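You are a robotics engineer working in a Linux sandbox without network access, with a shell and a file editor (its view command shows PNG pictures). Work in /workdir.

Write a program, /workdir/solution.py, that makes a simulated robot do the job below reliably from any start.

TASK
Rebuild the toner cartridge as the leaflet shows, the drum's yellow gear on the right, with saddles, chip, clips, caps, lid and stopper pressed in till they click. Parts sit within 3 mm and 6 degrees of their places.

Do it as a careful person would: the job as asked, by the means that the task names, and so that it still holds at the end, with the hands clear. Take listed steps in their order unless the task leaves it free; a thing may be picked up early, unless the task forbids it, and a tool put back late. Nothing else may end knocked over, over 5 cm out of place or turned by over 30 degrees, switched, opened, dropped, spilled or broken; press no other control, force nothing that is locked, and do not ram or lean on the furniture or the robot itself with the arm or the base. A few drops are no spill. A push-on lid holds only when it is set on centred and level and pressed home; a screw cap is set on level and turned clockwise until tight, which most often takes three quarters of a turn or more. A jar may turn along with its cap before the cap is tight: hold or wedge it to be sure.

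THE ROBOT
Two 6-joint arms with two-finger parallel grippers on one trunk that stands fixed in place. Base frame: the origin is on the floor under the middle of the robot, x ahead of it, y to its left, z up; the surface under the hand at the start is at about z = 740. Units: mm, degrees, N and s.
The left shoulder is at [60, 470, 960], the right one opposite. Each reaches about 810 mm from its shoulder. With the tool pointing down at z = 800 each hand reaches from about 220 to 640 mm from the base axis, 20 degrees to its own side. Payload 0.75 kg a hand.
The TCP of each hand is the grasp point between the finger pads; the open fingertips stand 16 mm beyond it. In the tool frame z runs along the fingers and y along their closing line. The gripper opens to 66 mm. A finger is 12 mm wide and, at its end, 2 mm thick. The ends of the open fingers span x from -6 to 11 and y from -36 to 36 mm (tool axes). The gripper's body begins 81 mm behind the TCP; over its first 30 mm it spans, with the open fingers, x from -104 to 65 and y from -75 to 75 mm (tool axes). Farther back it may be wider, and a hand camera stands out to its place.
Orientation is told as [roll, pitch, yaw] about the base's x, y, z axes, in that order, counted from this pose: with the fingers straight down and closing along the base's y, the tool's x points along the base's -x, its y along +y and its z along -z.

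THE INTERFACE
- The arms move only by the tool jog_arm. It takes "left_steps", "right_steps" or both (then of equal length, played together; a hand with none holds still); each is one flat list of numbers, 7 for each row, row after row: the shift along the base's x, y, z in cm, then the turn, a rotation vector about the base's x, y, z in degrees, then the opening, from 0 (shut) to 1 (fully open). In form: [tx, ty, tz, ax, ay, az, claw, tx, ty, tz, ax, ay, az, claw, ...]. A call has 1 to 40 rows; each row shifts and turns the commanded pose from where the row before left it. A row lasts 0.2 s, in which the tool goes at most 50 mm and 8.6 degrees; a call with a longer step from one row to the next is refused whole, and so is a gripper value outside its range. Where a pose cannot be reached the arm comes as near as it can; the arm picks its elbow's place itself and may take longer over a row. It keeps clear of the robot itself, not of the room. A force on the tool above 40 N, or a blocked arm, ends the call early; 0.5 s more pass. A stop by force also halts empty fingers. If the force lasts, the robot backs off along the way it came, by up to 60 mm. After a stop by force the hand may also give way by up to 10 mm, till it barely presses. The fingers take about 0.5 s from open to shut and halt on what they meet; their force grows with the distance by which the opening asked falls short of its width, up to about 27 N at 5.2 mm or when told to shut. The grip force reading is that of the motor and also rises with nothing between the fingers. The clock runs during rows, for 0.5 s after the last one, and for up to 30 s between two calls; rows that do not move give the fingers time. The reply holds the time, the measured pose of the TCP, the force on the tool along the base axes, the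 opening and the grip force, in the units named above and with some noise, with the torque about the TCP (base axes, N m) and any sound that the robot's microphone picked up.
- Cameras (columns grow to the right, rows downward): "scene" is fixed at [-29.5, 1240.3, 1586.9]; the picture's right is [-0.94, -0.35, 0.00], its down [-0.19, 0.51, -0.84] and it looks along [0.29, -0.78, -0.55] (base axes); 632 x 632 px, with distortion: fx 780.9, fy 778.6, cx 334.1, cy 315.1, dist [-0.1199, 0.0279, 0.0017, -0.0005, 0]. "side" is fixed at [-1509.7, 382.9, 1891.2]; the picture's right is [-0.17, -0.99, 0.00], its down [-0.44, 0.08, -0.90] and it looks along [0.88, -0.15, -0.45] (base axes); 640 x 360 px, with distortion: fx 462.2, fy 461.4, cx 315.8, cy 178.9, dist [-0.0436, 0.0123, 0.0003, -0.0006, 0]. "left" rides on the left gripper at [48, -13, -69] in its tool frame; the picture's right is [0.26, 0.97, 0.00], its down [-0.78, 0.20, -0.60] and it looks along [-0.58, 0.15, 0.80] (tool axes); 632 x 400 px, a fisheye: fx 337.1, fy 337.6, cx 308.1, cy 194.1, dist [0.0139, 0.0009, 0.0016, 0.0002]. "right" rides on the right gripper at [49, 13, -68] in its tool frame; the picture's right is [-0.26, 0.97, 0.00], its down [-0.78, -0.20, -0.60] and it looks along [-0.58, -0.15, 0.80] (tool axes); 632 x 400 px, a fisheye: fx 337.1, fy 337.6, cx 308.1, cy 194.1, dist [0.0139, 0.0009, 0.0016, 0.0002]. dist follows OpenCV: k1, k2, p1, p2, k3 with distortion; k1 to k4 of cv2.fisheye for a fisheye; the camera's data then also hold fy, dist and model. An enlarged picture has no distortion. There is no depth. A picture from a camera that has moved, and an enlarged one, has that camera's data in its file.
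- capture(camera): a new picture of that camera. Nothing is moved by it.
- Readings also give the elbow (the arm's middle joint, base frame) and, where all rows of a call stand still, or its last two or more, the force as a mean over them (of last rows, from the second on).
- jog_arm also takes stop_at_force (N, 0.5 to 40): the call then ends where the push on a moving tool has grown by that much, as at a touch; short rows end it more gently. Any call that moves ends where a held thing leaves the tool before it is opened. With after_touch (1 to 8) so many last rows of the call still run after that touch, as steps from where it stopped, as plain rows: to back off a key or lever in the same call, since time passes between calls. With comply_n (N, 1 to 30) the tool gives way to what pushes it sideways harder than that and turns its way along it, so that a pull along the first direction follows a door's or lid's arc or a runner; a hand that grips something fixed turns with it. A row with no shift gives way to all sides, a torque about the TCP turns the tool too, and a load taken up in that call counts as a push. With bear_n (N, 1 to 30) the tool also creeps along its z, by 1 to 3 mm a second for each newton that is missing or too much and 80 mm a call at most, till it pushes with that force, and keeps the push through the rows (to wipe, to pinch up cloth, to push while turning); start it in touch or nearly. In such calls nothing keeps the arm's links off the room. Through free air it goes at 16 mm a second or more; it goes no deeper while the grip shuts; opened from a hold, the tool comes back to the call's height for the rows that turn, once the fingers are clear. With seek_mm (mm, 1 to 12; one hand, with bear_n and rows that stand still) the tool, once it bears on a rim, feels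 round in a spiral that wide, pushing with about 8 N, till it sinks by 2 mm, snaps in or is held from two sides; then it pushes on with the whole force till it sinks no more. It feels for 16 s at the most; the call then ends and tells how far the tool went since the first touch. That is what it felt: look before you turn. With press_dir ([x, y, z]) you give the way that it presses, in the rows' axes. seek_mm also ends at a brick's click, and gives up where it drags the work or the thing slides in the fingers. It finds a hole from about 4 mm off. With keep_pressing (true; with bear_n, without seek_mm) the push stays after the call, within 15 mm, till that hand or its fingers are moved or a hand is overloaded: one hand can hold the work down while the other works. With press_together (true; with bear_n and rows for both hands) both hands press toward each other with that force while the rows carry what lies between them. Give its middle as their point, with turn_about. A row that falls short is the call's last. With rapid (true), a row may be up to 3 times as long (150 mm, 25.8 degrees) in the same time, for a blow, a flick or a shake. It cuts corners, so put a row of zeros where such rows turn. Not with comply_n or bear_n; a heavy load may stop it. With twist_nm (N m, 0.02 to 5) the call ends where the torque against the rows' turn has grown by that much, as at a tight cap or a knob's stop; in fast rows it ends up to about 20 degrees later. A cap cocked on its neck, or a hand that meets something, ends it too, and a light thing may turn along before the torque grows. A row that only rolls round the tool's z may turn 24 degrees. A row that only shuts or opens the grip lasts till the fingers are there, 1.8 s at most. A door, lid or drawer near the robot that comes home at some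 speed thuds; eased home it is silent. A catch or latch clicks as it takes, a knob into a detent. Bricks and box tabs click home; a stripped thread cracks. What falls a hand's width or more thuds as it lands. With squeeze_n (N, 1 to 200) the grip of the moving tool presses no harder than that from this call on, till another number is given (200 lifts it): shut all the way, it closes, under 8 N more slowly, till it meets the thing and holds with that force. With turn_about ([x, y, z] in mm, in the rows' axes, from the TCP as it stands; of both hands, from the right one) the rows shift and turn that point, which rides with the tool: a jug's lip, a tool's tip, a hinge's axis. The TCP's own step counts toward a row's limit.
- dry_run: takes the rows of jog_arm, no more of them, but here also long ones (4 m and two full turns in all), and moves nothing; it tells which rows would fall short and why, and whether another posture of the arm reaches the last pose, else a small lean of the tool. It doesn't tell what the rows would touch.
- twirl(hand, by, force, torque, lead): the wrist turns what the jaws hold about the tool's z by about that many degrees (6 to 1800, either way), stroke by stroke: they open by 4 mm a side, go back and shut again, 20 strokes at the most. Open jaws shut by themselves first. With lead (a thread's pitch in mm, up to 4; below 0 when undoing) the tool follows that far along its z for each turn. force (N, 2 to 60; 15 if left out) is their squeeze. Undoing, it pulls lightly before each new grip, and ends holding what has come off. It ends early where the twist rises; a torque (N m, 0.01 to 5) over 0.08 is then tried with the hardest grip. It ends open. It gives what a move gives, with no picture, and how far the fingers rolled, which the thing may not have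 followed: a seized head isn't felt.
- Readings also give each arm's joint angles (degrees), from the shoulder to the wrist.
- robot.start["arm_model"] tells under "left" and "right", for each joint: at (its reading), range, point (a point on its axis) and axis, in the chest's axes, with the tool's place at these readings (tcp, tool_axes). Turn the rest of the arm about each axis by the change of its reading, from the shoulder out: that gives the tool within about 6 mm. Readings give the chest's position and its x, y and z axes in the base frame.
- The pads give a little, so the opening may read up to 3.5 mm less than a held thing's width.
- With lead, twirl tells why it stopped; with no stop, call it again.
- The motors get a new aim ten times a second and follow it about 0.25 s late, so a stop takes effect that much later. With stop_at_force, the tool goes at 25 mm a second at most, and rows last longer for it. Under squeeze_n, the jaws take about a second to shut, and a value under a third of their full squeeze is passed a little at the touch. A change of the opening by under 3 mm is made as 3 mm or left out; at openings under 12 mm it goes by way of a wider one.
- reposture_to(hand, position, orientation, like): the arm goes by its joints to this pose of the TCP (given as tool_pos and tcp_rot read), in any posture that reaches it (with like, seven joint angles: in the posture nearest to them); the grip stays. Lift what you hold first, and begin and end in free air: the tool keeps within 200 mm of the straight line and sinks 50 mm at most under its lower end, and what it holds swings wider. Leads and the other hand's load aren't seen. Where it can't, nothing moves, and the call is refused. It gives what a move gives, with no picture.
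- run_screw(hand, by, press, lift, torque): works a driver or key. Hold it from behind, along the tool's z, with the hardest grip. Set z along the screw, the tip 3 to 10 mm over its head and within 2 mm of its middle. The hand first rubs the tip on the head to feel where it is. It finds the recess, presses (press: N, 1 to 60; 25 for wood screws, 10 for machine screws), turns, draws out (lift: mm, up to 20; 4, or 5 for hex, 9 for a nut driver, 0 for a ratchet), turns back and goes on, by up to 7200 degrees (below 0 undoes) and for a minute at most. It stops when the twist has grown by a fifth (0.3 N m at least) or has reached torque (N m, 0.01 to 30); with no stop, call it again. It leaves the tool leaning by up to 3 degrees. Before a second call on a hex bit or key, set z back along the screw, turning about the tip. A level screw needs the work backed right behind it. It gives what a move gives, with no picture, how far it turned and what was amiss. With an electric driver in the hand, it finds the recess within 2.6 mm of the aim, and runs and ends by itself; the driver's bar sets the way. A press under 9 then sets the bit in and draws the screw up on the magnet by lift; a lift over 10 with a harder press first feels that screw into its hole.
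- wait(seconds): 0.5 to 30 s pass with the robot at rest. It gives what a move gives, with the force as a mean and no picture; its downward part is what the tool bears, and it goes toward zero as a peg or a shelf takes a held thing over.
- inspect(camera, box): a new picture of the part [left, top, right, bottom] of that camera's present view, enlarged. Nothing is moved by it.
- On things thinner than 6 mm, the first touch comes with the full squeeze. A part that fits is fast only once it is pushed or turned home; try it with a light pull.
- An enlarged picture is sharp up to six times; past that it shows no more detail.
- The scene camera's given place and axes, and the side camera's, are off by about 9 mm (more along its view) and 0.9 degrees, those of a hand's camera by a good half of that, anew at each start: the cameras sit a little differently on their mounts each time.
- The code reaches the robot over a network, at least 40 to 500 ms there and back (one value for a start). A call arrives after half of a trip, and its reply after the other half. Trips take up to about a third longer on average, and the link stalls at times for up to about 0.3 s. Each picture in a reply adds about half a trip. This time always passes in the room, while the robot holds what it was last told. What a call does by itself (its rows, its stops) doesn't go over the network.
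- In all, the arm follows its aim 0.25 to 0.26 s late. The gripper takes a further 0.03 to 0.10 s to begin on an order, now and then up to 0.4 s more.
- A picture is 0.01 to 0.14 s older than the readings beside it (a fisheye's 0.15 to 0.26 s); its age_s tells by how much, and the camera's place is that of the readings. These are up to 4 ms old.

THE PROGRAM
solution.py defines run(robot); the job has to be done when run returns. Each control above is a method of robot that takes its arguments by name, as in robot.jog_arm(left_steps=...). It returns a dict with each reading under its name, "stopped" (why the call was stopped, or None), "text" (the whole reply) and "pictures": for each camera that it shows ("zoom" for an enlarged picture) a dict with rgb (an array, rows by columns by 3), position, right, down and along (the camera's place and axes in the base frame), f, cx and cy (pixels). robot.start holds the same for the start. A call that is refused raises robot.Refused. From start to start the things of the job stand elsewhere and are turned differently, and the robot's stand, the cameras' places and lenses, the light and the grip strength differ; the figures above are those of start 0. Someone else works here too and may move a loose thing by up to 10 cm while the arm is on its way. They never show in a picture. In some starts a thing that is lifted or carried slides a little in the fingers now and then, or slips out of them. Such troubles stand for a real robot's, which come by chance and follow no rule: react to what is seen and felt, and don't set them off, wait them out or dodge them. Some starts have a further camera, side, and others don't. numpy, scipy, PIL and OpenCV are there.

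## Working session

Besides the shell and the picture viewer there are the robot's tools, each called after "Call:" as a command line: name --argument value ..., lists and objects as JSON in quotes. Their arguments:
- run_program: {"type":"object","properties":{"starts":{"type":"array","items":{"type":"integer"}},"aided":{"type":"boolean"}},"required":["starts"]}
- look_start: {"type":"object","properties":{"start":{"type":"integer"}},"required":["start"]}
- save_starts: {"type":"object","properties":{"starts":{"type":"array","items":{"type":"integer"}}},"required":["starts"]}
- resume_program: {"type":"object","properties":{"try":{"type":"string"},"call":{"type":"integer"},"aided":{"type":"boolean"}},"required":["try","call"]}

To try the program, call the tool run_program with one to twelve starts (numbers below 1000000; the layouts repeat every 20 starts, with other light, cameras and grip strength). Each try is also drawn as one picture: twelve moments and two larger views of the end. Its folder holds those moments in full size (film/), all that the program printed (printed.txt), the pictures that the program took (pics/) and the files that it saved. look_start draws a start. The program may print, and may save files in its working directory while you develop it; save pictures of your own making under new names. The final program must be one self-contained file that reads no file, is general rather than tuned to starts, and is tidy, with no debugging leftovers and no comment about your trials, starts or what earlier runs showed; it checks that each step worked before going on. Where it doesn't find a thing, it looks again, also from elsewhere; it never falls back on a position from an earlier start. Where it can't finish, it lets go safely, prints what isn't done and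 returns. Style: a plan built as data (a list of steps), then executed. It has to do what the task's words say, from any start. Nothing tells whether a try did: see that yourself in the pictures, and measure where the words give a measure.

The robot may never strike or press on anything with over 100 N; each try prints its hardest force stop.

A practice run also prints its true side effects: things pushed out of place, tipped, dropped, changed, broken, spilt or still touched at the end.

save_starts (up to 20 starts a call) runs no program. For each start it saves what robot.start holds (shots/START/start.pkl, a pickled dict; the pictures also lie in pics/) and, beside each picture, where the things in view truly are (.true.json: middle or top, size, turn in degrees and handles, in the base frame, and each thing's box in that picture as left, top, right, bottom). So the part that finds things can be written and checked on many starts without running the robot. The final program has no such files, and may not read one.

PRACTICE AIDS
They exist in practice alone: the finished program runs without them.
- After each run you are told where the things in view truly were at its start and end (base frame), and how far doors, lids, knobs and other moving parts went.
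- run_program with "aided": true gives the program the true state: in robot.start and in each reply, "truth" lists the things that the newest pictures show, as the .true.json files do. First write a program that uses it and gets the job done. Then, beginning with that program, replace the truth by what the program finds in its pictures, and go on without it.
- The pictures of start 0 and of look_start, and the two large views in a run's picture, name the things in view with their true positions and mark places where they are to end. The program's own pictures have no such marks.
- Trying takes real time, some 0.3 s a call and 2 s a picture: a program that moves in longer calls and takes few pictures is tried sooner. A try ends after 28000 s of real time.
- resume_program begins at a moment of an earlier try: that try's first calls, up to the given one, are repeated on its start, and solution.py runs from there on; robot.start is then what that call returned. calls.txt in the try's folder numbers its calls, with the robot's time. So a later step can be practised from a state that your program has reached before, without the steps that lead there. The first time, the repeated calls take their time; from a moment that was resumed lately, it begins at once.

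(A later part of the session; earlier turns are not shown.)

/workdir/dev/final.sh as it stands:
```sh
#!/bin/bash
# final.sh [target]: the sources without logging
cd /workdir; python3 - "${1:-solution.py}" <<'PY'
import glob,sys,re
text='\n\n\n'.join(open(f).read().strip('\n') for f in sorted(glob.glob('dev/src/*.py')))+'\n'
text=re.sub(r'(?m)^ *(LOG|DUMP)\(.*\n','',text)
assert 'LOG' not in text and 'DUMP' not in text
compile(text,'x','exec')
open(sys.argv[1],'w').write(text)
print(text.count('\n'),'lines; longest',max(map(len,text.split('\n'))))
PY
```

```bash
cd /workdir; dev/final.sh dev/final.py; sed -n 1,620p dev/final.py
```

```text
2085 lines; longest 131
import re
from collections import namedtuple
from functools import cache, cached_property, partial
from itertools import product

import cv2
import numpy as np
from scipy.linalg import block_diag
from scipy.optimize import least_squares
from scipy.spatial.transform import Rotation

TABLE = 740.0
X, Y, Z = np.eye(3)


class Trouble(Exception):
    """A step did not work out; it may be tried again."""


# ---------------------------------------------------------------- poses (4 x 4, mm and degrees)

def unit(v):
    return v / np.maximum(np.linalg.norm(v, axis=-1, keepdims=True), 1e-12)


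def shift(*v):
    T = np.eye(4)
    T[:3, 3] = np.ravel(v)
    return T


def turn(vector):
    T = np.eye(4)
    T[:3, :3] = cv2.Rodrigues(np.radians(np.asarray(vector, float)))[0]
    return T


def inv(T):
    return np.linalg.inv(T)


def apply(T, points):
    return np.asarray(points, float) @ T[:3, :3].T + T[:3, 3]


def nudge(T, step):
    """T shifted by step[:3] and turned about its own origin by step[3:], along the outer axes."""
    moved = turn(step[3:]) @ T
    moved[:3, 3] = T[:3, 3] + step[:3]
    return moved


def step_between(A, B):
    """The step that nudges A onto B."""
    return np.r_[B[:3, 3] - A[:3, 3], Rotation.from_matrix(B[:3, :3] @ A[:3, :3].T).as_rotvec(degrees=True)]


def heading(v):
    return np.degrees(np.arctan2(v[1], v[0]))


# ---------------------------------------------------------------- solids made of convex pieces

# A piece spans two rings of corners. Of a round one only the outline shows; a shiny one shows no true edges.
Piece = namedtuple('Piece', 'a b paint round shiny', defaults=(None, False, False))


def prism(axis, low, high, outline, paint=None):
    outline = np.array(outline, float)
    return Piece(np.insert(outline, axis, low, 1), np.insert(outline, axis, high, 1), paint)


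def rectangle(x0, x1, y0, y1, z):
    return np.array([(x0, y0, z), (x1, y0, z), (x1, y1, z), (x0, y1, z)], float)


def box(x0, x1, y0, y1, z0, z1, paint=None):
    return Piece(rectangle(x0, x1, y0, y1, z0), rectangle(x0, x1, y0, y1, z1), paint)


def rod(axis, low, high, radius, paint=None, at=(0, 0), taper=0.0, shiny=False):
    count = 12 if radius < 5 else 24
    angles = np.arange(count) * 2 * np.pi / count
    ring = np.c_[np.cos(angles), np.sin(angles)]
    return Piece(np.insert(at + ring * radius, axis, low, 1), np.insert(at + ring * (radius - taper), axis, high, 1),
                 paint, True, shiny)


def mirrored(pieces, axis=0):
    flip = 1 - 2 * np.eye(3)[axis]
    return pieces + [p._replace(a=p.a * flip, b=p.b * flip) for p in pieces]


def spaced(length, pitch):
    count = max(1, round(length / pitch))
    return (np.arange(count) + 0.5) / count


def faces_of(piece):
    """The corner lists of a piece's sides, then of its two ends."""
    a, b = piece.a, piece.b
    return [np.array([a[i - 1], a[i], b[i], b[i - 1]]) for i in range(len(a))] + [a, b]


class Solid:
    """A union of pieces, with sample points on its edges (rim) and on its faces (skin)."""

    def __init__(self, pieces, pitch):
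        self.pieces = pieces
        self.corners = np.concatenate([np.r_[p.a, p.b] for p in pieces])
        self.low, self.high = self.corners.min(0), self.corners.max(0)
        self.middle, self.radius = (self.low + self.high) / 2, np.linalg.norm(self.high - self.low) / 2
        planes = [[self.plane(face, p) for face in faces_of(p)] for p in pieces]
        self.first = np.cumsum([0] + [len(group) for group in planes[:-1]])
        self.planes = np.concatenate(planes).astype('f4')
        self.sample_edges(planes, pitch)
        self.sample_faces(planes, 2.5 * pitch)
        self.probes = np.r_[self.corners, self.rim[::2], self.skin]

    @staticmethod
    def plane(face, piece):
        normal = unit(np.cross(face, np.roll(face, -1, 0)).sum(0))
        normal *= np.sign((face.mean(0) - np.r_[piece.a, piece.b].mean(0)) @ normal)
        return np.r_[normal, normal @ face.mean(0)]

    def sample_edges(self, planes, pitch):
        rows = []
        for p, group in zip(self.pieces, planes):
            n = len(p.a)
            for i in range(n):
                for u, v, other, soft in ((p.a[i - 1], p.a[i], n, False), (p.b[i - 1], p.b[i], n + 1, False),
                                          (p.a[i], p.b[i], (i + 1) % n, p.round)):
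                    length = np.linalg.norm(v - u)
                    if length > 0.3 and not p.shiny:
                        same = np.r_[(v - u) / length, group[i][:3], group[other][:3], soft]
                        rows += [np.r_[u + (v - u) * s, same] for s in spaced(length, pitch * np.clip(length / 40, 1, 2))]
        rows = np.array(rows)
        at, along, one, two, soft = *np.split(rows[:, :12], 4, 1), rows[:, 12] > 0
        filled = sum((self.depth(at + 0.08 * (np.cos(t) * one + np.sin(t) * np.cross(along, one))) < 0).astype(int)
                     for t in (np.arange(24) + 0.5) * np.pi / 12)
        keep = np.where(soft, self.depth(at + 0.1 * unit(one + two)) > 0, (filled != 12) & (filled < 23))
        self.rim, self.along, self.sides, self.soft = at[keep], along[keep], (one[keep], two[keep]), soft[keep]

    def sample_faces(self, planes, pitch):
        rows, paints = [], []
        for p, group in zip(self.pieces, planes):
            for face, plane in zip(faces_of(p), group):
                if len(face) == 4:
                    u, v = face[1] - face[0], face[2] - face[3]
                    points = [(face[0] + u * s) * (1 - t) + (face[3] + v * s) * t
                              for s in spaced(np.linalg.norm(u), pitch)
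                              for t in spaced(np.linalg.norm(face[3] - face[0]), pitch)]
                else:
                    centre = face.mean(0)
                    points = [centre + (corner - centre) * s for corner in face[::2]
                              for s in spaced(np.linalg.norm(corner - centre), pitch)]
                rows += [np.r_[point, plane[:3]] for point in points]
                paints += [p.paint] * len(points)
        rows = np.array(rows)
        keep = self.depth(rows[:, :3] + 0.05 * rows[:, 3:]) > 0
        self.skin, self.normals, self.paints = rows[keep, :3], rows[keep, 3:], np.array(paints)[keep]

    def bottom(self, pose):
        return apply(pose, self.corners)[:, 2].min()

    def depth(self, points):
        """Roughly how far outside the points are; negative inside."""
        return np.maximum.reduceat(points.astype('f4') @ self.planes[:, :3].T - self.planes[:, 3], self.first, 1).min(1)

    def hides(self, eye, points, grow=-0.04):
        room = (self.planes[:, 3] + grow - self.planes[:, :3] @ eye).astype('f4')
        rate = (points - eye).astype('f4') @ self.planes[:, :3].T
        ahead = rate > -1e-6
        cross = room / np.where(np.abs(rate) < 1e-6, 1e-6, rate)
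        enter = np.maximum.reduceat(np.where(ahead, 0, cross), self.first, 1)
        leave = np.minimum.reduceat(np.where(ahead, cross, 1), self.first, 1)
        return (enter < np.minimum(leave, 1)).any(1)

    def outline(self, eye, most):
        """Points of the edges that show from the eye, and the edges' directions there."""
        one, two = (((eye - self.rim) * side).sum(1) > 0 for side in self.sides)
        shown = thinned(np.flatnonzero(np.where(self.soft, one != two, one | two)), 2 * most)
        shown = shown[~self.hides(eye, self.rim[shown])]
        return self.rim[shown], self.along[shown]


def thinned(items, most):
    return items[np.linspace(0, len(items) - 1, min(len(items), most)).astype(int)]


# A solid at a pose, and how many millimetres others must keep away from it.
Body = namedtuple('Body', 'solid pose margin', defaults=(0.0,))


def clearance(points, bodies):
    return np.min([solid.depth(apply(inv(pose), points)) for solid, pose, _ in bodies], 0)


def touches(movers, obstacles, margin=0.0):
    for mover in movers:
        centre = apply(mover.pose, mover.solid.middle)
        for solid, pose, own_margin in obstacles:
            near, back = margin + mover.margin + own_margin, inv(pose)
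            spot = apply(back, centre)
            if np.linalg.norm(spot - np.clip(spot, solid.low, solid.high)) < mover.solid.radius + near:
                points = apply(back @ mover.pose, mover.solid.probes)
                points = points[((points > solid.low - near) & (points < solid.high + near)).all(1)]
                if len(points) and solid.depth(points).min() < near:
                    return True
    return False


# ---------------------------------------------------------------- the things of the job
# Each is drawn as it sits in the cartridge: x to the right, y from the front to the back, z up.

def shell_pieces():
    def tower(x0, x1, y0, y1, front, back, knee, top):
        return prism(0, x0, x1, [(y0, 4), (y1, 4), (y1, knee), (y1 - back, top), (y0 + front, top), (y0, knee)])

    def pocket(x, y, half_x, half_y, wall, top):
        def section(middle, half, k):
            return [(middle + k * (half + out), z) for out, z in ((0, 4), (wall, 4), (wall, top), (1, top), (0, top - 1.6))]
        return ([prism(1, y - half_y - wall, y + half_y + wall, section(x, half_x, k)) for k in (-1, 1)]
                + [prism(0, x - half_x, x + half_x, section(y, half_y, k)) for k in (-1, 1)])

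    end = [box(122, 132, -58.1, -37, 4, 21.8), tower(122, 132, -37, -21.3, 0, 2, 37, 40),
           box(122, 132, -21.3, -12.5, 4, 28), tower(122, 132, -12.5, 0.75, 2, 2, 37, 40),
           box(122, 132, 0.75, 7.55, 4, 24), tower(122, 132, 7.55, 16.7, 2, 0, 37, 40),
           box(122, 132, 16.7, 20.1, 4, 30), box(129, 132, 20.1, 58.3, 4, 32),
           tower(117.4, 129, 22.1, 35.85, 0, 2.5, 20, 24), box(117.4, 129, 35.85, 42.6, 4, 13),
           tower(117.4, 129, 42.6, 55.25, 2.5, 0, 20, 24), box(105.85, 118.2, -54.7, -42.3, 4, 29.8),
           rod(2, 29.8, 41, 2.1, at=(112, -48.5), shiny=True), *pocket(108, -27.95, 6.25, 7.25, 2.6, 9)]
    end += [rod(2, 40, 47, 2.3, at=(127.5, y), taper=0.9) for y in (-28.9, 12.2)]
    end += [box(x - 0.5, x + 0.5, -58.1, 20.1, 4, 5) for x in (16.1, 48.3, 80.5)]
    rest = [box(-132, 132, -60.8, 58.3, 0.4, 4), box(-132, 132, -60.8, -58.1, 4, 21.8), box(-129, 129, 20.1, 22.1, 4, 32),
            box(-129, 129, 55.25, 58.3, 4, 32), box(-85.9, -53.8, -77.1, -60.8, 0.4, 4),
            *pocket(-69.85, -69.05, 10.3, 4.3, 3, 12)]
    return [p._replace(paint='black') for p in mirrored(end) + rest]


def saddle_pieces(paint):
    prong = prism(0, -6, 6, [(3.4, 9.5), (7, 9.5), (7, 15), (4.85, 15), (3.4, 12.9)], paint)
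    return [box(-6, 6, -7, 7, 0, 9.5, paint), *mirrored([prong], 1)]


SHAPES = {
    'shell': shell_pieces(),
    'rack': [box(-85, 85, -104, 104, 0, 4, 'wood'), *mirrored([box(63, 77, -100, 100, 4, 20)._replace(shiny=True)])],
    'white saddle': saddle_pieces('pale'),
    'blue saddle': saddle_pieces('blue'),
    'chip': [box(-10, 10, -3.9, 3.9, 0, 22, 'green'), *mirrored(mirrored([box(1.5, 7.6, -4.05, -3.9, 11, 19.1)]), 1)],
    'charge roller': [rod(0, -100.7, 100.7, 6, 'black'), rod(0, -114, 114, 3, shiny=True)],
    'developer roller': [rod(0, -113, 113, 7, 'brown'), *mirrored([rod(0, 113, 121.2, 6.7, 'white')]),
                         rod(0, -131, 131, 3, shiny=True)],
    'drum': [rod(0, -113, 113, 12, 'teal'), rod(0, 113, 121.2, 11.6, 'yellow'), rod(0, -121.2, -113, 12, 'black'),
             rod(0, -131, 131, 4, shiny=True)],
    'auger': [rod(0, -112.5, 112.5, 4.6, 'white'), *mirrored([rod(0, 112.5, 115.5, 6.3, 'white')]),
              rod(0, -127, 127, 2.9, 'white')],
    'lid': [box(-128.6, 128.6, -16.2, 16.2, 0, 5, 'black'), box(-132, 132, -19, 19, 5, 9, 'black'),
            box(-32, 32, -7, 7, 9, 21, 'blue'), box(-102, -58, -8, 8, 9, 9.1, 'white'),
            rod(2, 9, 9.1, 12.5, at=(85, 0)), rod(2, 9.1, 9.2, 7.3, at=(85, 0))],
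    'wiper': [box(-120, 120, -9, 9, 0, 2, 'pale'), box(-94.7, 94.7, -9, -7.4, 2, 12), box(-104, 104, 9, 17.8, 0, 1.9, 'amber'),
              *mirrored([rod(2, 2, 2.1, 3.2, at=(112, 0))])],
    'stopper': [rod(2, 0, 6, 7, 'red'), rod(2, 6, 8.5, 11, 'red'), rod(2, 8.5, 20, 8, 'red'), rod(2, 20, 21, 8, 'red', taper=1)],
    'cap': [box(-6, 6, -26, 26, 0, 7.8, 'grey'), box(-5.7, 5.7, -25.7, 25.7, 7.8, 11.6, 'grey'),
            rod(2, 11.6, 18.5, 2.4, 'grey'), rod(2, 18.5, 20, 2.4, 'grey', taper=0.9),
            *mirrored([rod(2, -0.1, 0, 2.9, at=(0, 20.6))], 1)],
    'clip': [rod(2, 0, 9, 6.55, 'yellow'), rod(2, 9, 12, 6.45, 'yellow'), rod(2, 12, 13, 6.45, 'yellow', taper=1),
             rod(2, -0.1, 0, 2.8)],
    'cover': [box(-134, 134, -24, 24, 7, 9.5, 'orange'), *mirrored([box(-116, 116, 22, 24, 0, 7, 'orange')], 1),
              *mirrored([rod(2, 9.5, 9.6, 3.2, at=(127.5, 0))])],
}
RACK = 16.0


def upright(up):
    """The turn that brings a direction to the vertical."""
    up = unit(np.array(up, float))
    axis = np.cross(up, Z) if abs(up[2]) < 1 else X
    return turn(unit(axis) * np.degrees(np.arccos(up[2])))


def about(axis, step, through=(0, 0, 0)):
    return np.array([shift(through) @ turn(axis * a) @ shift(-np.array(through)) for a in np.arange(0, 360, step)])


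class Kind:
    """What is known of a kind of thing.

    ups: the directions that may point up where it lies, the likeliest first
    same: the turns that leave it as it was
    grips: where the fingers may meet it: (middle, closing direction, width)
    unlike: the paint of another kind that has the same shape
    striking: whether it is large and dark or coloured enough not to be taken for a piece of the leaflet
    """

    def __init__(self, name, ups, same, grips, rolls=False, unlike=None):
        self.name, self.same, self.grips, self.rolls, self.unlike = name, same, grips, rolls, unlike
        self.long = max(np.ptp(np.r_[p.a, p.b], axis=0).max() for p in SHAPES[name]) > 100
        self.striking = self.long and SHAPES[name][0].paint != 'white'
        self.solid = Solid(SHAPES[name], 1.5 if self.long else 0.6)
        self.rests = [self.lying(upright(up)) for up in ups]
        self.rests += [shift(Z * RACK) @ self.rests[0]] if rolls else []

    def turnings(self, rest, step):
        """The rest turned about the vertical in such steps, without those that look alike."""
        alike = np.sum(self.same[:, :3, :3] @ rest[2, :3] @ rest[2, :3] > 0.999)
        return about(Z, step)[:max(1, round(360 / step / alike))] @ rest

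    def alike(self, a, b):
        """Whether two poses are turned the same way, as far as it matters."""
        return np.trace((inv(a) @ b @ self.same)[:, :3, :3], axis1=1, axis2=2).max() > 2.8

    def lying(self, R):
        """The pose, so turned, on the table with its middle over the origin."""
        middle = apply(R, self.solid.middle)
        return shift(-middle[0], -middle[1], TABLE - round(self.solid.bottom(R) * 2 - 0.4) / 2) @ R


def along(reach, y, z, width):
    return [((x, y, z), Y, width) for x in (0, -reach / 3, reach / 3, -2 * reach / 3, 2 * reach / 3, -reach, reach)]
< truncated lines 323-325 >
...name, width, reach, ends_alike=True):
    same = np.concatenate([about(X, 10) @ end for end in (TWICE if ends_alike else ONCE)])
    return Kind(name, [Z], same, along(reach, 0, 0, width), rolls=True)


ONCE, TWICE, ROUND = about(Z, 360), about(Z, 180), about(Z, 15)
KINDS = {kind.name: kind for kind in [
    Kind('shell', [Z], ONCE, along(60, -59.4, 15, 2.7) + along(60, 56.8, 25, 3) + [((x, -6, 33), X, 10) for x in (-127, 127)]),
    Kind('rack', [Z], TWICE, []),
    *[Kind(name, [X, Z, Y, -Z], TWICE, [((2, 0, 11.5), Y, 14), ((0, 0, 9), Y, 14), ((0, 0, 6), X, 12)], unlike=other)
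      for name, other in (('white saddle', 'blue'), ('blue saddle', 'white'))],
    Kind('chip', [-Y, Z, X, -Z], TWICE, [((0, -2, 16), X, 20), ((0, -1, 6), X, 20), ((0, 0, 11), X, 20), ((0, 0, 13), Y, 8)]),
    roller('charge roller', 12, 51), roller('developer roller', 14, 51), roller('drum', 24, 51, False), roller('auger', 14, 90),
    Kind('lid', [Z], ONCE, along(21, 0, 17.5, 14) + along(90, 0, 7.5, 38)),
    Kind('wiper', [Z], ONCE, along(75, -8.2, 9.5, 1.6)),
    Kind('stopper', [Z, (1, 0, -0.25), -Z], ROUND, [((0, 0, 16), Y, 16), ((0, 0, 2), Y, 14)]),
    Kind('cap', [X, Z, Y, (0.8, 0, -0.6)], TWICE, [((0, 0, 7), Y, 52), ((0, 0, 7), X, 12)]),
    Kind('clip', [Z, X, -Z], ROUND, [((0, 0, 7), Y, 13)]),
    Kind('cover', [Z], TWICE, along(96, 0, 8, 48)),
]}
# The shell slides by any of its walls, but hangs level only from the middle of its divider.
HANGING_SHELL = Kind('shell', [Z], ONCE, along(9, 21.1, 28, 2.7))


class Part:
    """A thing of the job: where it belongs in the shell's frame, and where it was last seen.

    entry: how high above its seat it first meets what guides it there
    push: the most force in N with which it is pressed till it clicks; none for a part that is only laid in
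    drop: how high above its seat it is let go, since the fingers have no room lower down
    button: where on it the fingertips may press, if not on the middle of its top
    """

    def __init__(self, kind, seat=(0, 0, 0), entry=0.0, push=0, drop=0.0, button=None):
        self.kind, self.seat, self.entry, self.push, self.drop = KINDS[kind], shift(seat), entry, push, drop
        self.name, self.solid = kind, self.kind.solid
        self.button = shift(button or Z * self.solid.high[2])
        self.ends = np.array([self.solid.middle + X * k * self.solid.high[0] * self.kind.long for k in (-1, 1)])
        self.pose = None
        self.sure = self.fitted = False
        self.failed = []

    @property
    def middle(self):
        return apply(self.pose, self.solid.middle)

    @property
    def body(self):
        return Body(self.solid, self.pose)


# ---------------------------------------------------------------- the arms

UPPER_ARM, FOREARM, HAND = np.hypot(300, 60), 300.0, 199.75
CRANK = np.degrees(np.arctan2(60, 300))
LOWEST = np.array([-120, -95, 30, -150, 15, -165])
HIGHEST = np.array([120, 66, 170, 150, 118, 165])
SAG = np.array([0, -1.5, -0.3, 0, -0.15, 0])
STICTION = np.array([0.22, 0.68, 0.28, 0.08, 0.05, 0.2])
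STIFFNESS = np.array([43, 265, 227, 78, 37, 10.4])
FULL_GAP = 66.0
STILL = [np.zeros(6)]

FINGER_SECTIONS = [rectangle(-1.8, 7.8, 0, 1.6, 16),
                   np.array([(-16.5, 4.3, -28), (17.5, 4.3, -28), (17.5, 19.5, -28), (-11.5, 19.5, -28)]),
                   rectangle(-24, 25, 6.3, 26, -46), rectangle(-24, 27, 7.5, 28, -58), rectangle(-18, 24, 7.5, 22, -68)]
FINGER = Solid([Piece(a, b) for a, b in zip(FINGER_SECTIONS, FINGER_SECTIONS[1:])], 1.5)
PALM = Solid([box(-18, 24, -74, 74, -98, -68), box(42, 65, -25, 25, -95, -70), box(-28, 28, -28, 28, -200, -98),
              prism(1, -22, 22, [(-98.5, -95.7), (-60.5, -113.5), (-20, -110), (-20, -134), (-70, -134), (-108, -116.5)])], 4)
UPPER_LINK = Solid([box(-45, 45, -45, 45, 60, UPPER_ARM + 35)], 10)
FORE_LINK = Solid([box(-30, FOREARM + 30, -35, 35, -30, 30)], 10)


class FingerEdges:
    """The edges of both fingers that show in the hand's own camera."""
    CORNERS = np.array([(15.7, 16.1, -20.2), (7.9, 1.58, 16.2), (7.8, 0.18, 15.95), (-1.65, -0.08, 15.2), (-13.5, 3.1, -19.8)])
    middle, radius = np.array([3, 0, 8.0]), 10.0

    def __init__(self, gap):
        rows = np.array([np.r_[a + (b - a) * s + Y * gap / 2, unit(b - a)] for a, b in zip(self.CORNERS, self.CORNERS[1:])
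                         for s in spaced(np.linalg.norm(b - a), 0.5)])
        self.rows = np.r_[rows, rows * [1, -1, 1, 1, -1, 1]]

    def outline(self, eye, most):
        return np.split(thinned(self.rows, most), 2, 1)


def fingers(tool, gap, margin=0.0):
    return [Body(FINGER, tool @ np.diag([1, k, 1, 1]) @ shift(Y * gap / 2), margin) for k in (1, -1)]


def clicks_in(reply):
    """A catch snaps as it takes and pops as it lets go."""
    return re.findall(r'\b(?:snap|pop)\b', reply['text'])


class Arm:
    """One arm. Joint angles are true ones (readings plus offset) unless they are named otherwise."""

    def __init__(self, robot, hand, sounds):
        self.robot, self.hand, self.sounds = robot, hand, sounds
        self.side = 1.0 if hand == 'right' else -1.0
        self.shoulder = np.array([60, -470 * self.side, 960.0])
        self.mount = shift(47.8, 12.67 * self.side, -69.45) @ turn(Z * (90 + 14.9 * self.side)) @ turn(X * -36.67)
        self.seen_mount = self.mount
        self.offset = np.zeros(6)
        self.opening = FULL_GAP
        self.lens = robot.start['pictures'][hand]
        self.twin = self.held = self.grasp = None
        self.note(robot.start)
        self.aim = self.angles

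    def note(self, reply):
        tool = np.eye(4)
        tool[:3, :3] = Rotation.from_euler('xyz', reply[self.hand + '_tcp_rot'], degrees=True).as_matrix() * [-1, 1, -1]
        tool[:3, 3] = reply[self.hand + '_tool_pos']
        self.reading = self.solve(tool)
        self.gap = reply[self.hand + '_finger_gap']
        self.reply = reply

    @property
    def angles(self):
        return self.reading + self.offset

    @property
    def tool(self):
        return self.forward(self.angles)

    def frames(self, q):
        """The poses of the upper arm at the shoulder, the forearm at the elbow, the wrist and the tool."""
        upper = shift(self.shoulder) @ turn(Z * self.side * q[0]) @ turn(Y * (q[1] + CRANK))
        fore = upper @ shift(0, 0, UPPER_ARM) @ turn(Y * (q[2] - CRANK - 90))
        wrist = fore @ shift(FOREARM, 0, 0) @ turn(X * self.side * q[3]) @ turn(Y * q[4]) @ turn(X * self.side * q[5])
        return upper, fore, wrist, wrist @ shift(HAND, 0, 0) @ turn(Y * 90)

    def forward(self, q):
        return self.frames(q)[3]

    def bodies(self, q, gap):
        upper, fore, _, tool = self.frames(q)
        return fingers(tool, gap) + [Body(PALM, tool, 4), Body(FORE_LINK, fore, 10), Body(UPPER_LINK, upper, 10)]

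    def load(self, q):
        """The body of what the hand holds, in a list."""
        return [Body(self.held.solid, self.forward(q) @ inv(self.grasp))] if self.held else []

    def lowest(self, q):
        return min(solid.bottom(pose) for solid, pose, _ in self.bodies(q, self.gap) + self.load(q))

    def solve(self, T):
        """Joint angles for one tool pose or a stack of them; the elbow is straight where it is too far."""
        x, z = T[..., :3, 0], T[..., :3, 2]
        w = T[..., :3, 3] - HAND * z - self.shoulder
        d = np.minimum(np.linalg.norm(w, axis=-1), UPPER_ARM + FOREARM - 1e-6)
        swing = np.arctan2(w[..., 1], w[..., 0])
        inner = np.arccos(np.clip((UPPER_ARM ** 2 + d * d - FOREARM ** 2) / (2 * UPPER_ARM * d), -1, 1))
        lift = np.arctan2(np.hypot(w[..., 0], w[..., 1]), w[..., 2]) - inner
        bend = np.arccos(np.clip((d * d - UPPER_ARM ** 2 - FOREARM ** 2) / (2 * UPPER_ARM * FOREARM), -1, 1))
        fore = np.stack([np.sin(lift + bend) * np.cos(swing), np.sin(lift + bend) * np.sin(swing),
                         np.cos(lift + bend)], -1)
        across = np.stack([-np.sin(swing), np.cos(swing), 0 * swing], -1)
        roll = np.arctan2((z * across).sum(-1), -(z * np.cross(fore, across)).sum(-1))
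        pitch = np.arccos(np.clip((z * fore).sum(-1), -1, 1))
        spin = np.arctan2((fore * np.cross(z, x)).sum(-1), -(fore * x).sum(-1))
        q = np.degrees(np.stack([swing, lift, bend, roll, pitch, spin], -1))
        return q * [self.side, 1, 1, self.side, 1, self.side] + [0, -CRANK, CRANK, 0, 0, 0]

    def strain(self, T):
        """How awkward tool poses are for this arm; infinite where they cannot be reached."""
        q = self.solve(T)
        room = np.minimum(q - LOWEST, HIGHEST - q)
        cost = (np.maximum(1 - room / [20, 10, 30, 40, 20, 20], 0) ** 2).sum(-1) + (q[..., 3] / 120) ** 2
        return np.where(room.min(-1) >= 0, cost, np.inf)

    def jacobian(self, point):
        """The step of a point that rides with the tool for a degree of each joint, as columns."""
        local = inv(self.tool) @ shift(point)
        return np.array([step_between(shift(point), self.forward(self.angles + 0.01 * e) @ local) for e in np.eye(6)]).T * 100

    def yielding(self, point, force):
        """How far each joint's command must lie beyond it for that point to push with that force."""
        return np.degrees(np.degrees(force @ self.jacobian(point)[:3] / 1000) / STIFFNESS)

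    def line(self, start, goal, pace=12.0):
        """Joint angles along a straight line that starts and ends gently; pace in mm a row."""
        step = step_between(start, goal)
        length = max(np.linalg.norm(step[:3]), np.linalg.norm(step[3:]) * 5)
        return [self.solve(nudge(start, step * s)) for s in eased(length / pace)]

    def sweep(self, start, goal, pace=30.0):
        """Joint angles that change evenly, starting and ending gently."""
        d = np.abs(goal - start)
        length = max(10 * np.hypot(d[0], d[1] + d[2] / 2) + 4 * (d[3] + d[4]), 5 * np.hypot(d[1:5].sum(), d[0] + d[5]))
        return [start + (goal - start) * s for s in eased(length / pace)]

    def follow(self, path, hold=False, trust=1.0):
        """Play joint angles. Each joint is led by as much as it sticks, and let go of at the end unless it is to hold.
        By what the joints then miss their goal, with so much trust, their commands were off."""
        at, way, aims = self.angles, np.zeros(6), []
        for q in path:
            moving = np.abs(q - at) > 0.03
            at, way = np.where(moving, q, at), np.where(moving, np.sign(q - at), way)
            aims.append(at + way * STICTION)
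        self.command(aims + [aims[-1]] * 2 + ([] if hold else [aims[-1], at]))
        self.aim = self.aim + trust * (self.angles - at)

    def advance(self, step):
        """Go on by a step the way that the joints already pull. Only rows that do not turn are followed finely."""
        change = self.solve(shift(step) @ self.tool) - self.angles
        count = max(1, round(np.linalg.norm(step) / 2))
        self.command([self.aim + change * k / count for k in range(1, count + 1)] + [self.aim + change] * 2, turning=False)

    def approach(self, goal, way, points, within):
        """Come up to a goal along a way, again and again till the points, given in the tool's frame, are on course."""
        start = shift(-way * 7) @ goal
        for attempt in range(12):
            self.follow(self.line(self.tool, start, 6) + self.line(start, goal, 3), hold=True, trust=0.6 if attempt else 1.0)
            miss = np.linalg.norm(np.cross(apply(self.tool, points) - apply(goal, points), way), axis=1).max()
            if miss < within * (1 + attempt / 10):
                break

    def relax(self):
        self.command([self.angles] * 2)

    def grip(self, opening):
        self.opening = opening
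        self.play(STILL * 3)

    def command(self, aims, turning=True):
        """Take the joints' commands through these angles."""
        poses = [self.forward(q - self.offset + SAG) for q in [self.aim, *aims]]
        rows, self.aim = [], aims[-1]
        for a, b in zip(poses, poses[1:]):
            step = step_between(a, b) * np.repeat([1, turning], 3)
            count = int(max(np.linalg.norm(step[:3]) / 48, np.linalg.norm(step[3:]) / 8.3)) + 1
            rows += [step / count] * count
        self.play(rows)

    def play(self, rows):
        """Send rows (mm and degrees)."""
        claw = float(np.clip(self.opening / FULL_GAP, 0, 1))
        for k in range(0, len(rows), 40):
            flat = [float(v) for row in rows[k:k + 40] for v in (*row[:3] / 10, *row[3:], claw)]
            self.note(self.robot.jog_arm(**{self.hand + '_steps': flat}))
            self.twin.note(self.reply)
            self.sounds += clicks_in(self.reply)
            if self.reply['stopped']:
                self.aim = self.angles
                raise Trouble('the %s arm was stopped: %s' % (self.hand, self.reply['stopped']))


def eased(rows):
    count = int(rows * 1.5) + 2
    return (1 - np.cos(np.pi * np.arange(1, count + 1) / count)) / 2


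# ---------------------------------------------------------------- seeing

# How each paint looks in a light of middling strength.
PAINTS = {
    'table': (208, 186, 152), 'shade': (156, 138, 110), 'floor': (135, 122, 106), 'wood': (197, 160, 114),
    'black': (74, 70, 67), 'white': (255, 248, 235), 'grey': (188, 183, 175), 'blue': (95, 124, 174),
    'green': (90, 135, 92), 'teal': (66, 166, 133), 'yellow': (235, 208, 100), 'amber': (226, 179, 110),
    'orange': (245, 147, 63), 'red': (213, 90, 76), 'brown': (120, 96, 77),
}


def tone(rgb):
    """Brightness, red over green and green over blue, as logarithms."""
    return np.log(rgb + 3).astype('f4') @ np.array([(1 / 3, 1, 0), (1 / 3, -1, 1), (1 / 3, 0, -1)], 'f4')


def exposed(paint, light):
    """How a paint comes out in a picture: what is too bright washes out."""
    rgb = light * PAINTS[paint]
    return np.minimum(rgb + (255 - rgb) * np.clip(rgb.max(-1, keepdims=True) / 232 - 1.1, 0, 1), 255)


def strictness(paint):
    """The matrix that measures a difference of tone by how much that paint's varies; a sheen makes strong colours pale."""
    rgb = np.array(PAINTS[paint], float)
    sheen = (tone(rgb + 25) - tone(rgb)) * (0, 1, 1)
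    return np.linalg.cholesky(inv(np.diag((0.28, 0.07, 0.08)) ** 2 + np.outer(sheen, sheen))).astype('f4')


def lighting(rgb):
    """The light's strength and colour over a picture, judged by the bare table in it."""
    level, cast = rgb[..., 2:] / PAINTS['table'][2], np.ones(3)
    for tolerance in (0.15, 0.08, 0.05):
        bare = (np.abs(tone(rgb) - tone(exposed('table', level * cast)))[..., 1:] < tolerance).all(2) & (level[..., 0] > 0.55)
        plain = bare & (rgb.max(2) < 250)
        if plain.sum() > 60:
            cast = np.median((rgb / level.clip(0.1))[plain], 0) / PAINTS['table']
    usual = np.median(level[bare]) if bare.sum() > 60 else 1.0
    weight, total = (cv2.GaussianBlur(bare * values, (0, 0), 4) for values in (1.0, level[..., 0] - usual))
    return (usual + total / (weight + 0.05))[..., None] * cast
```

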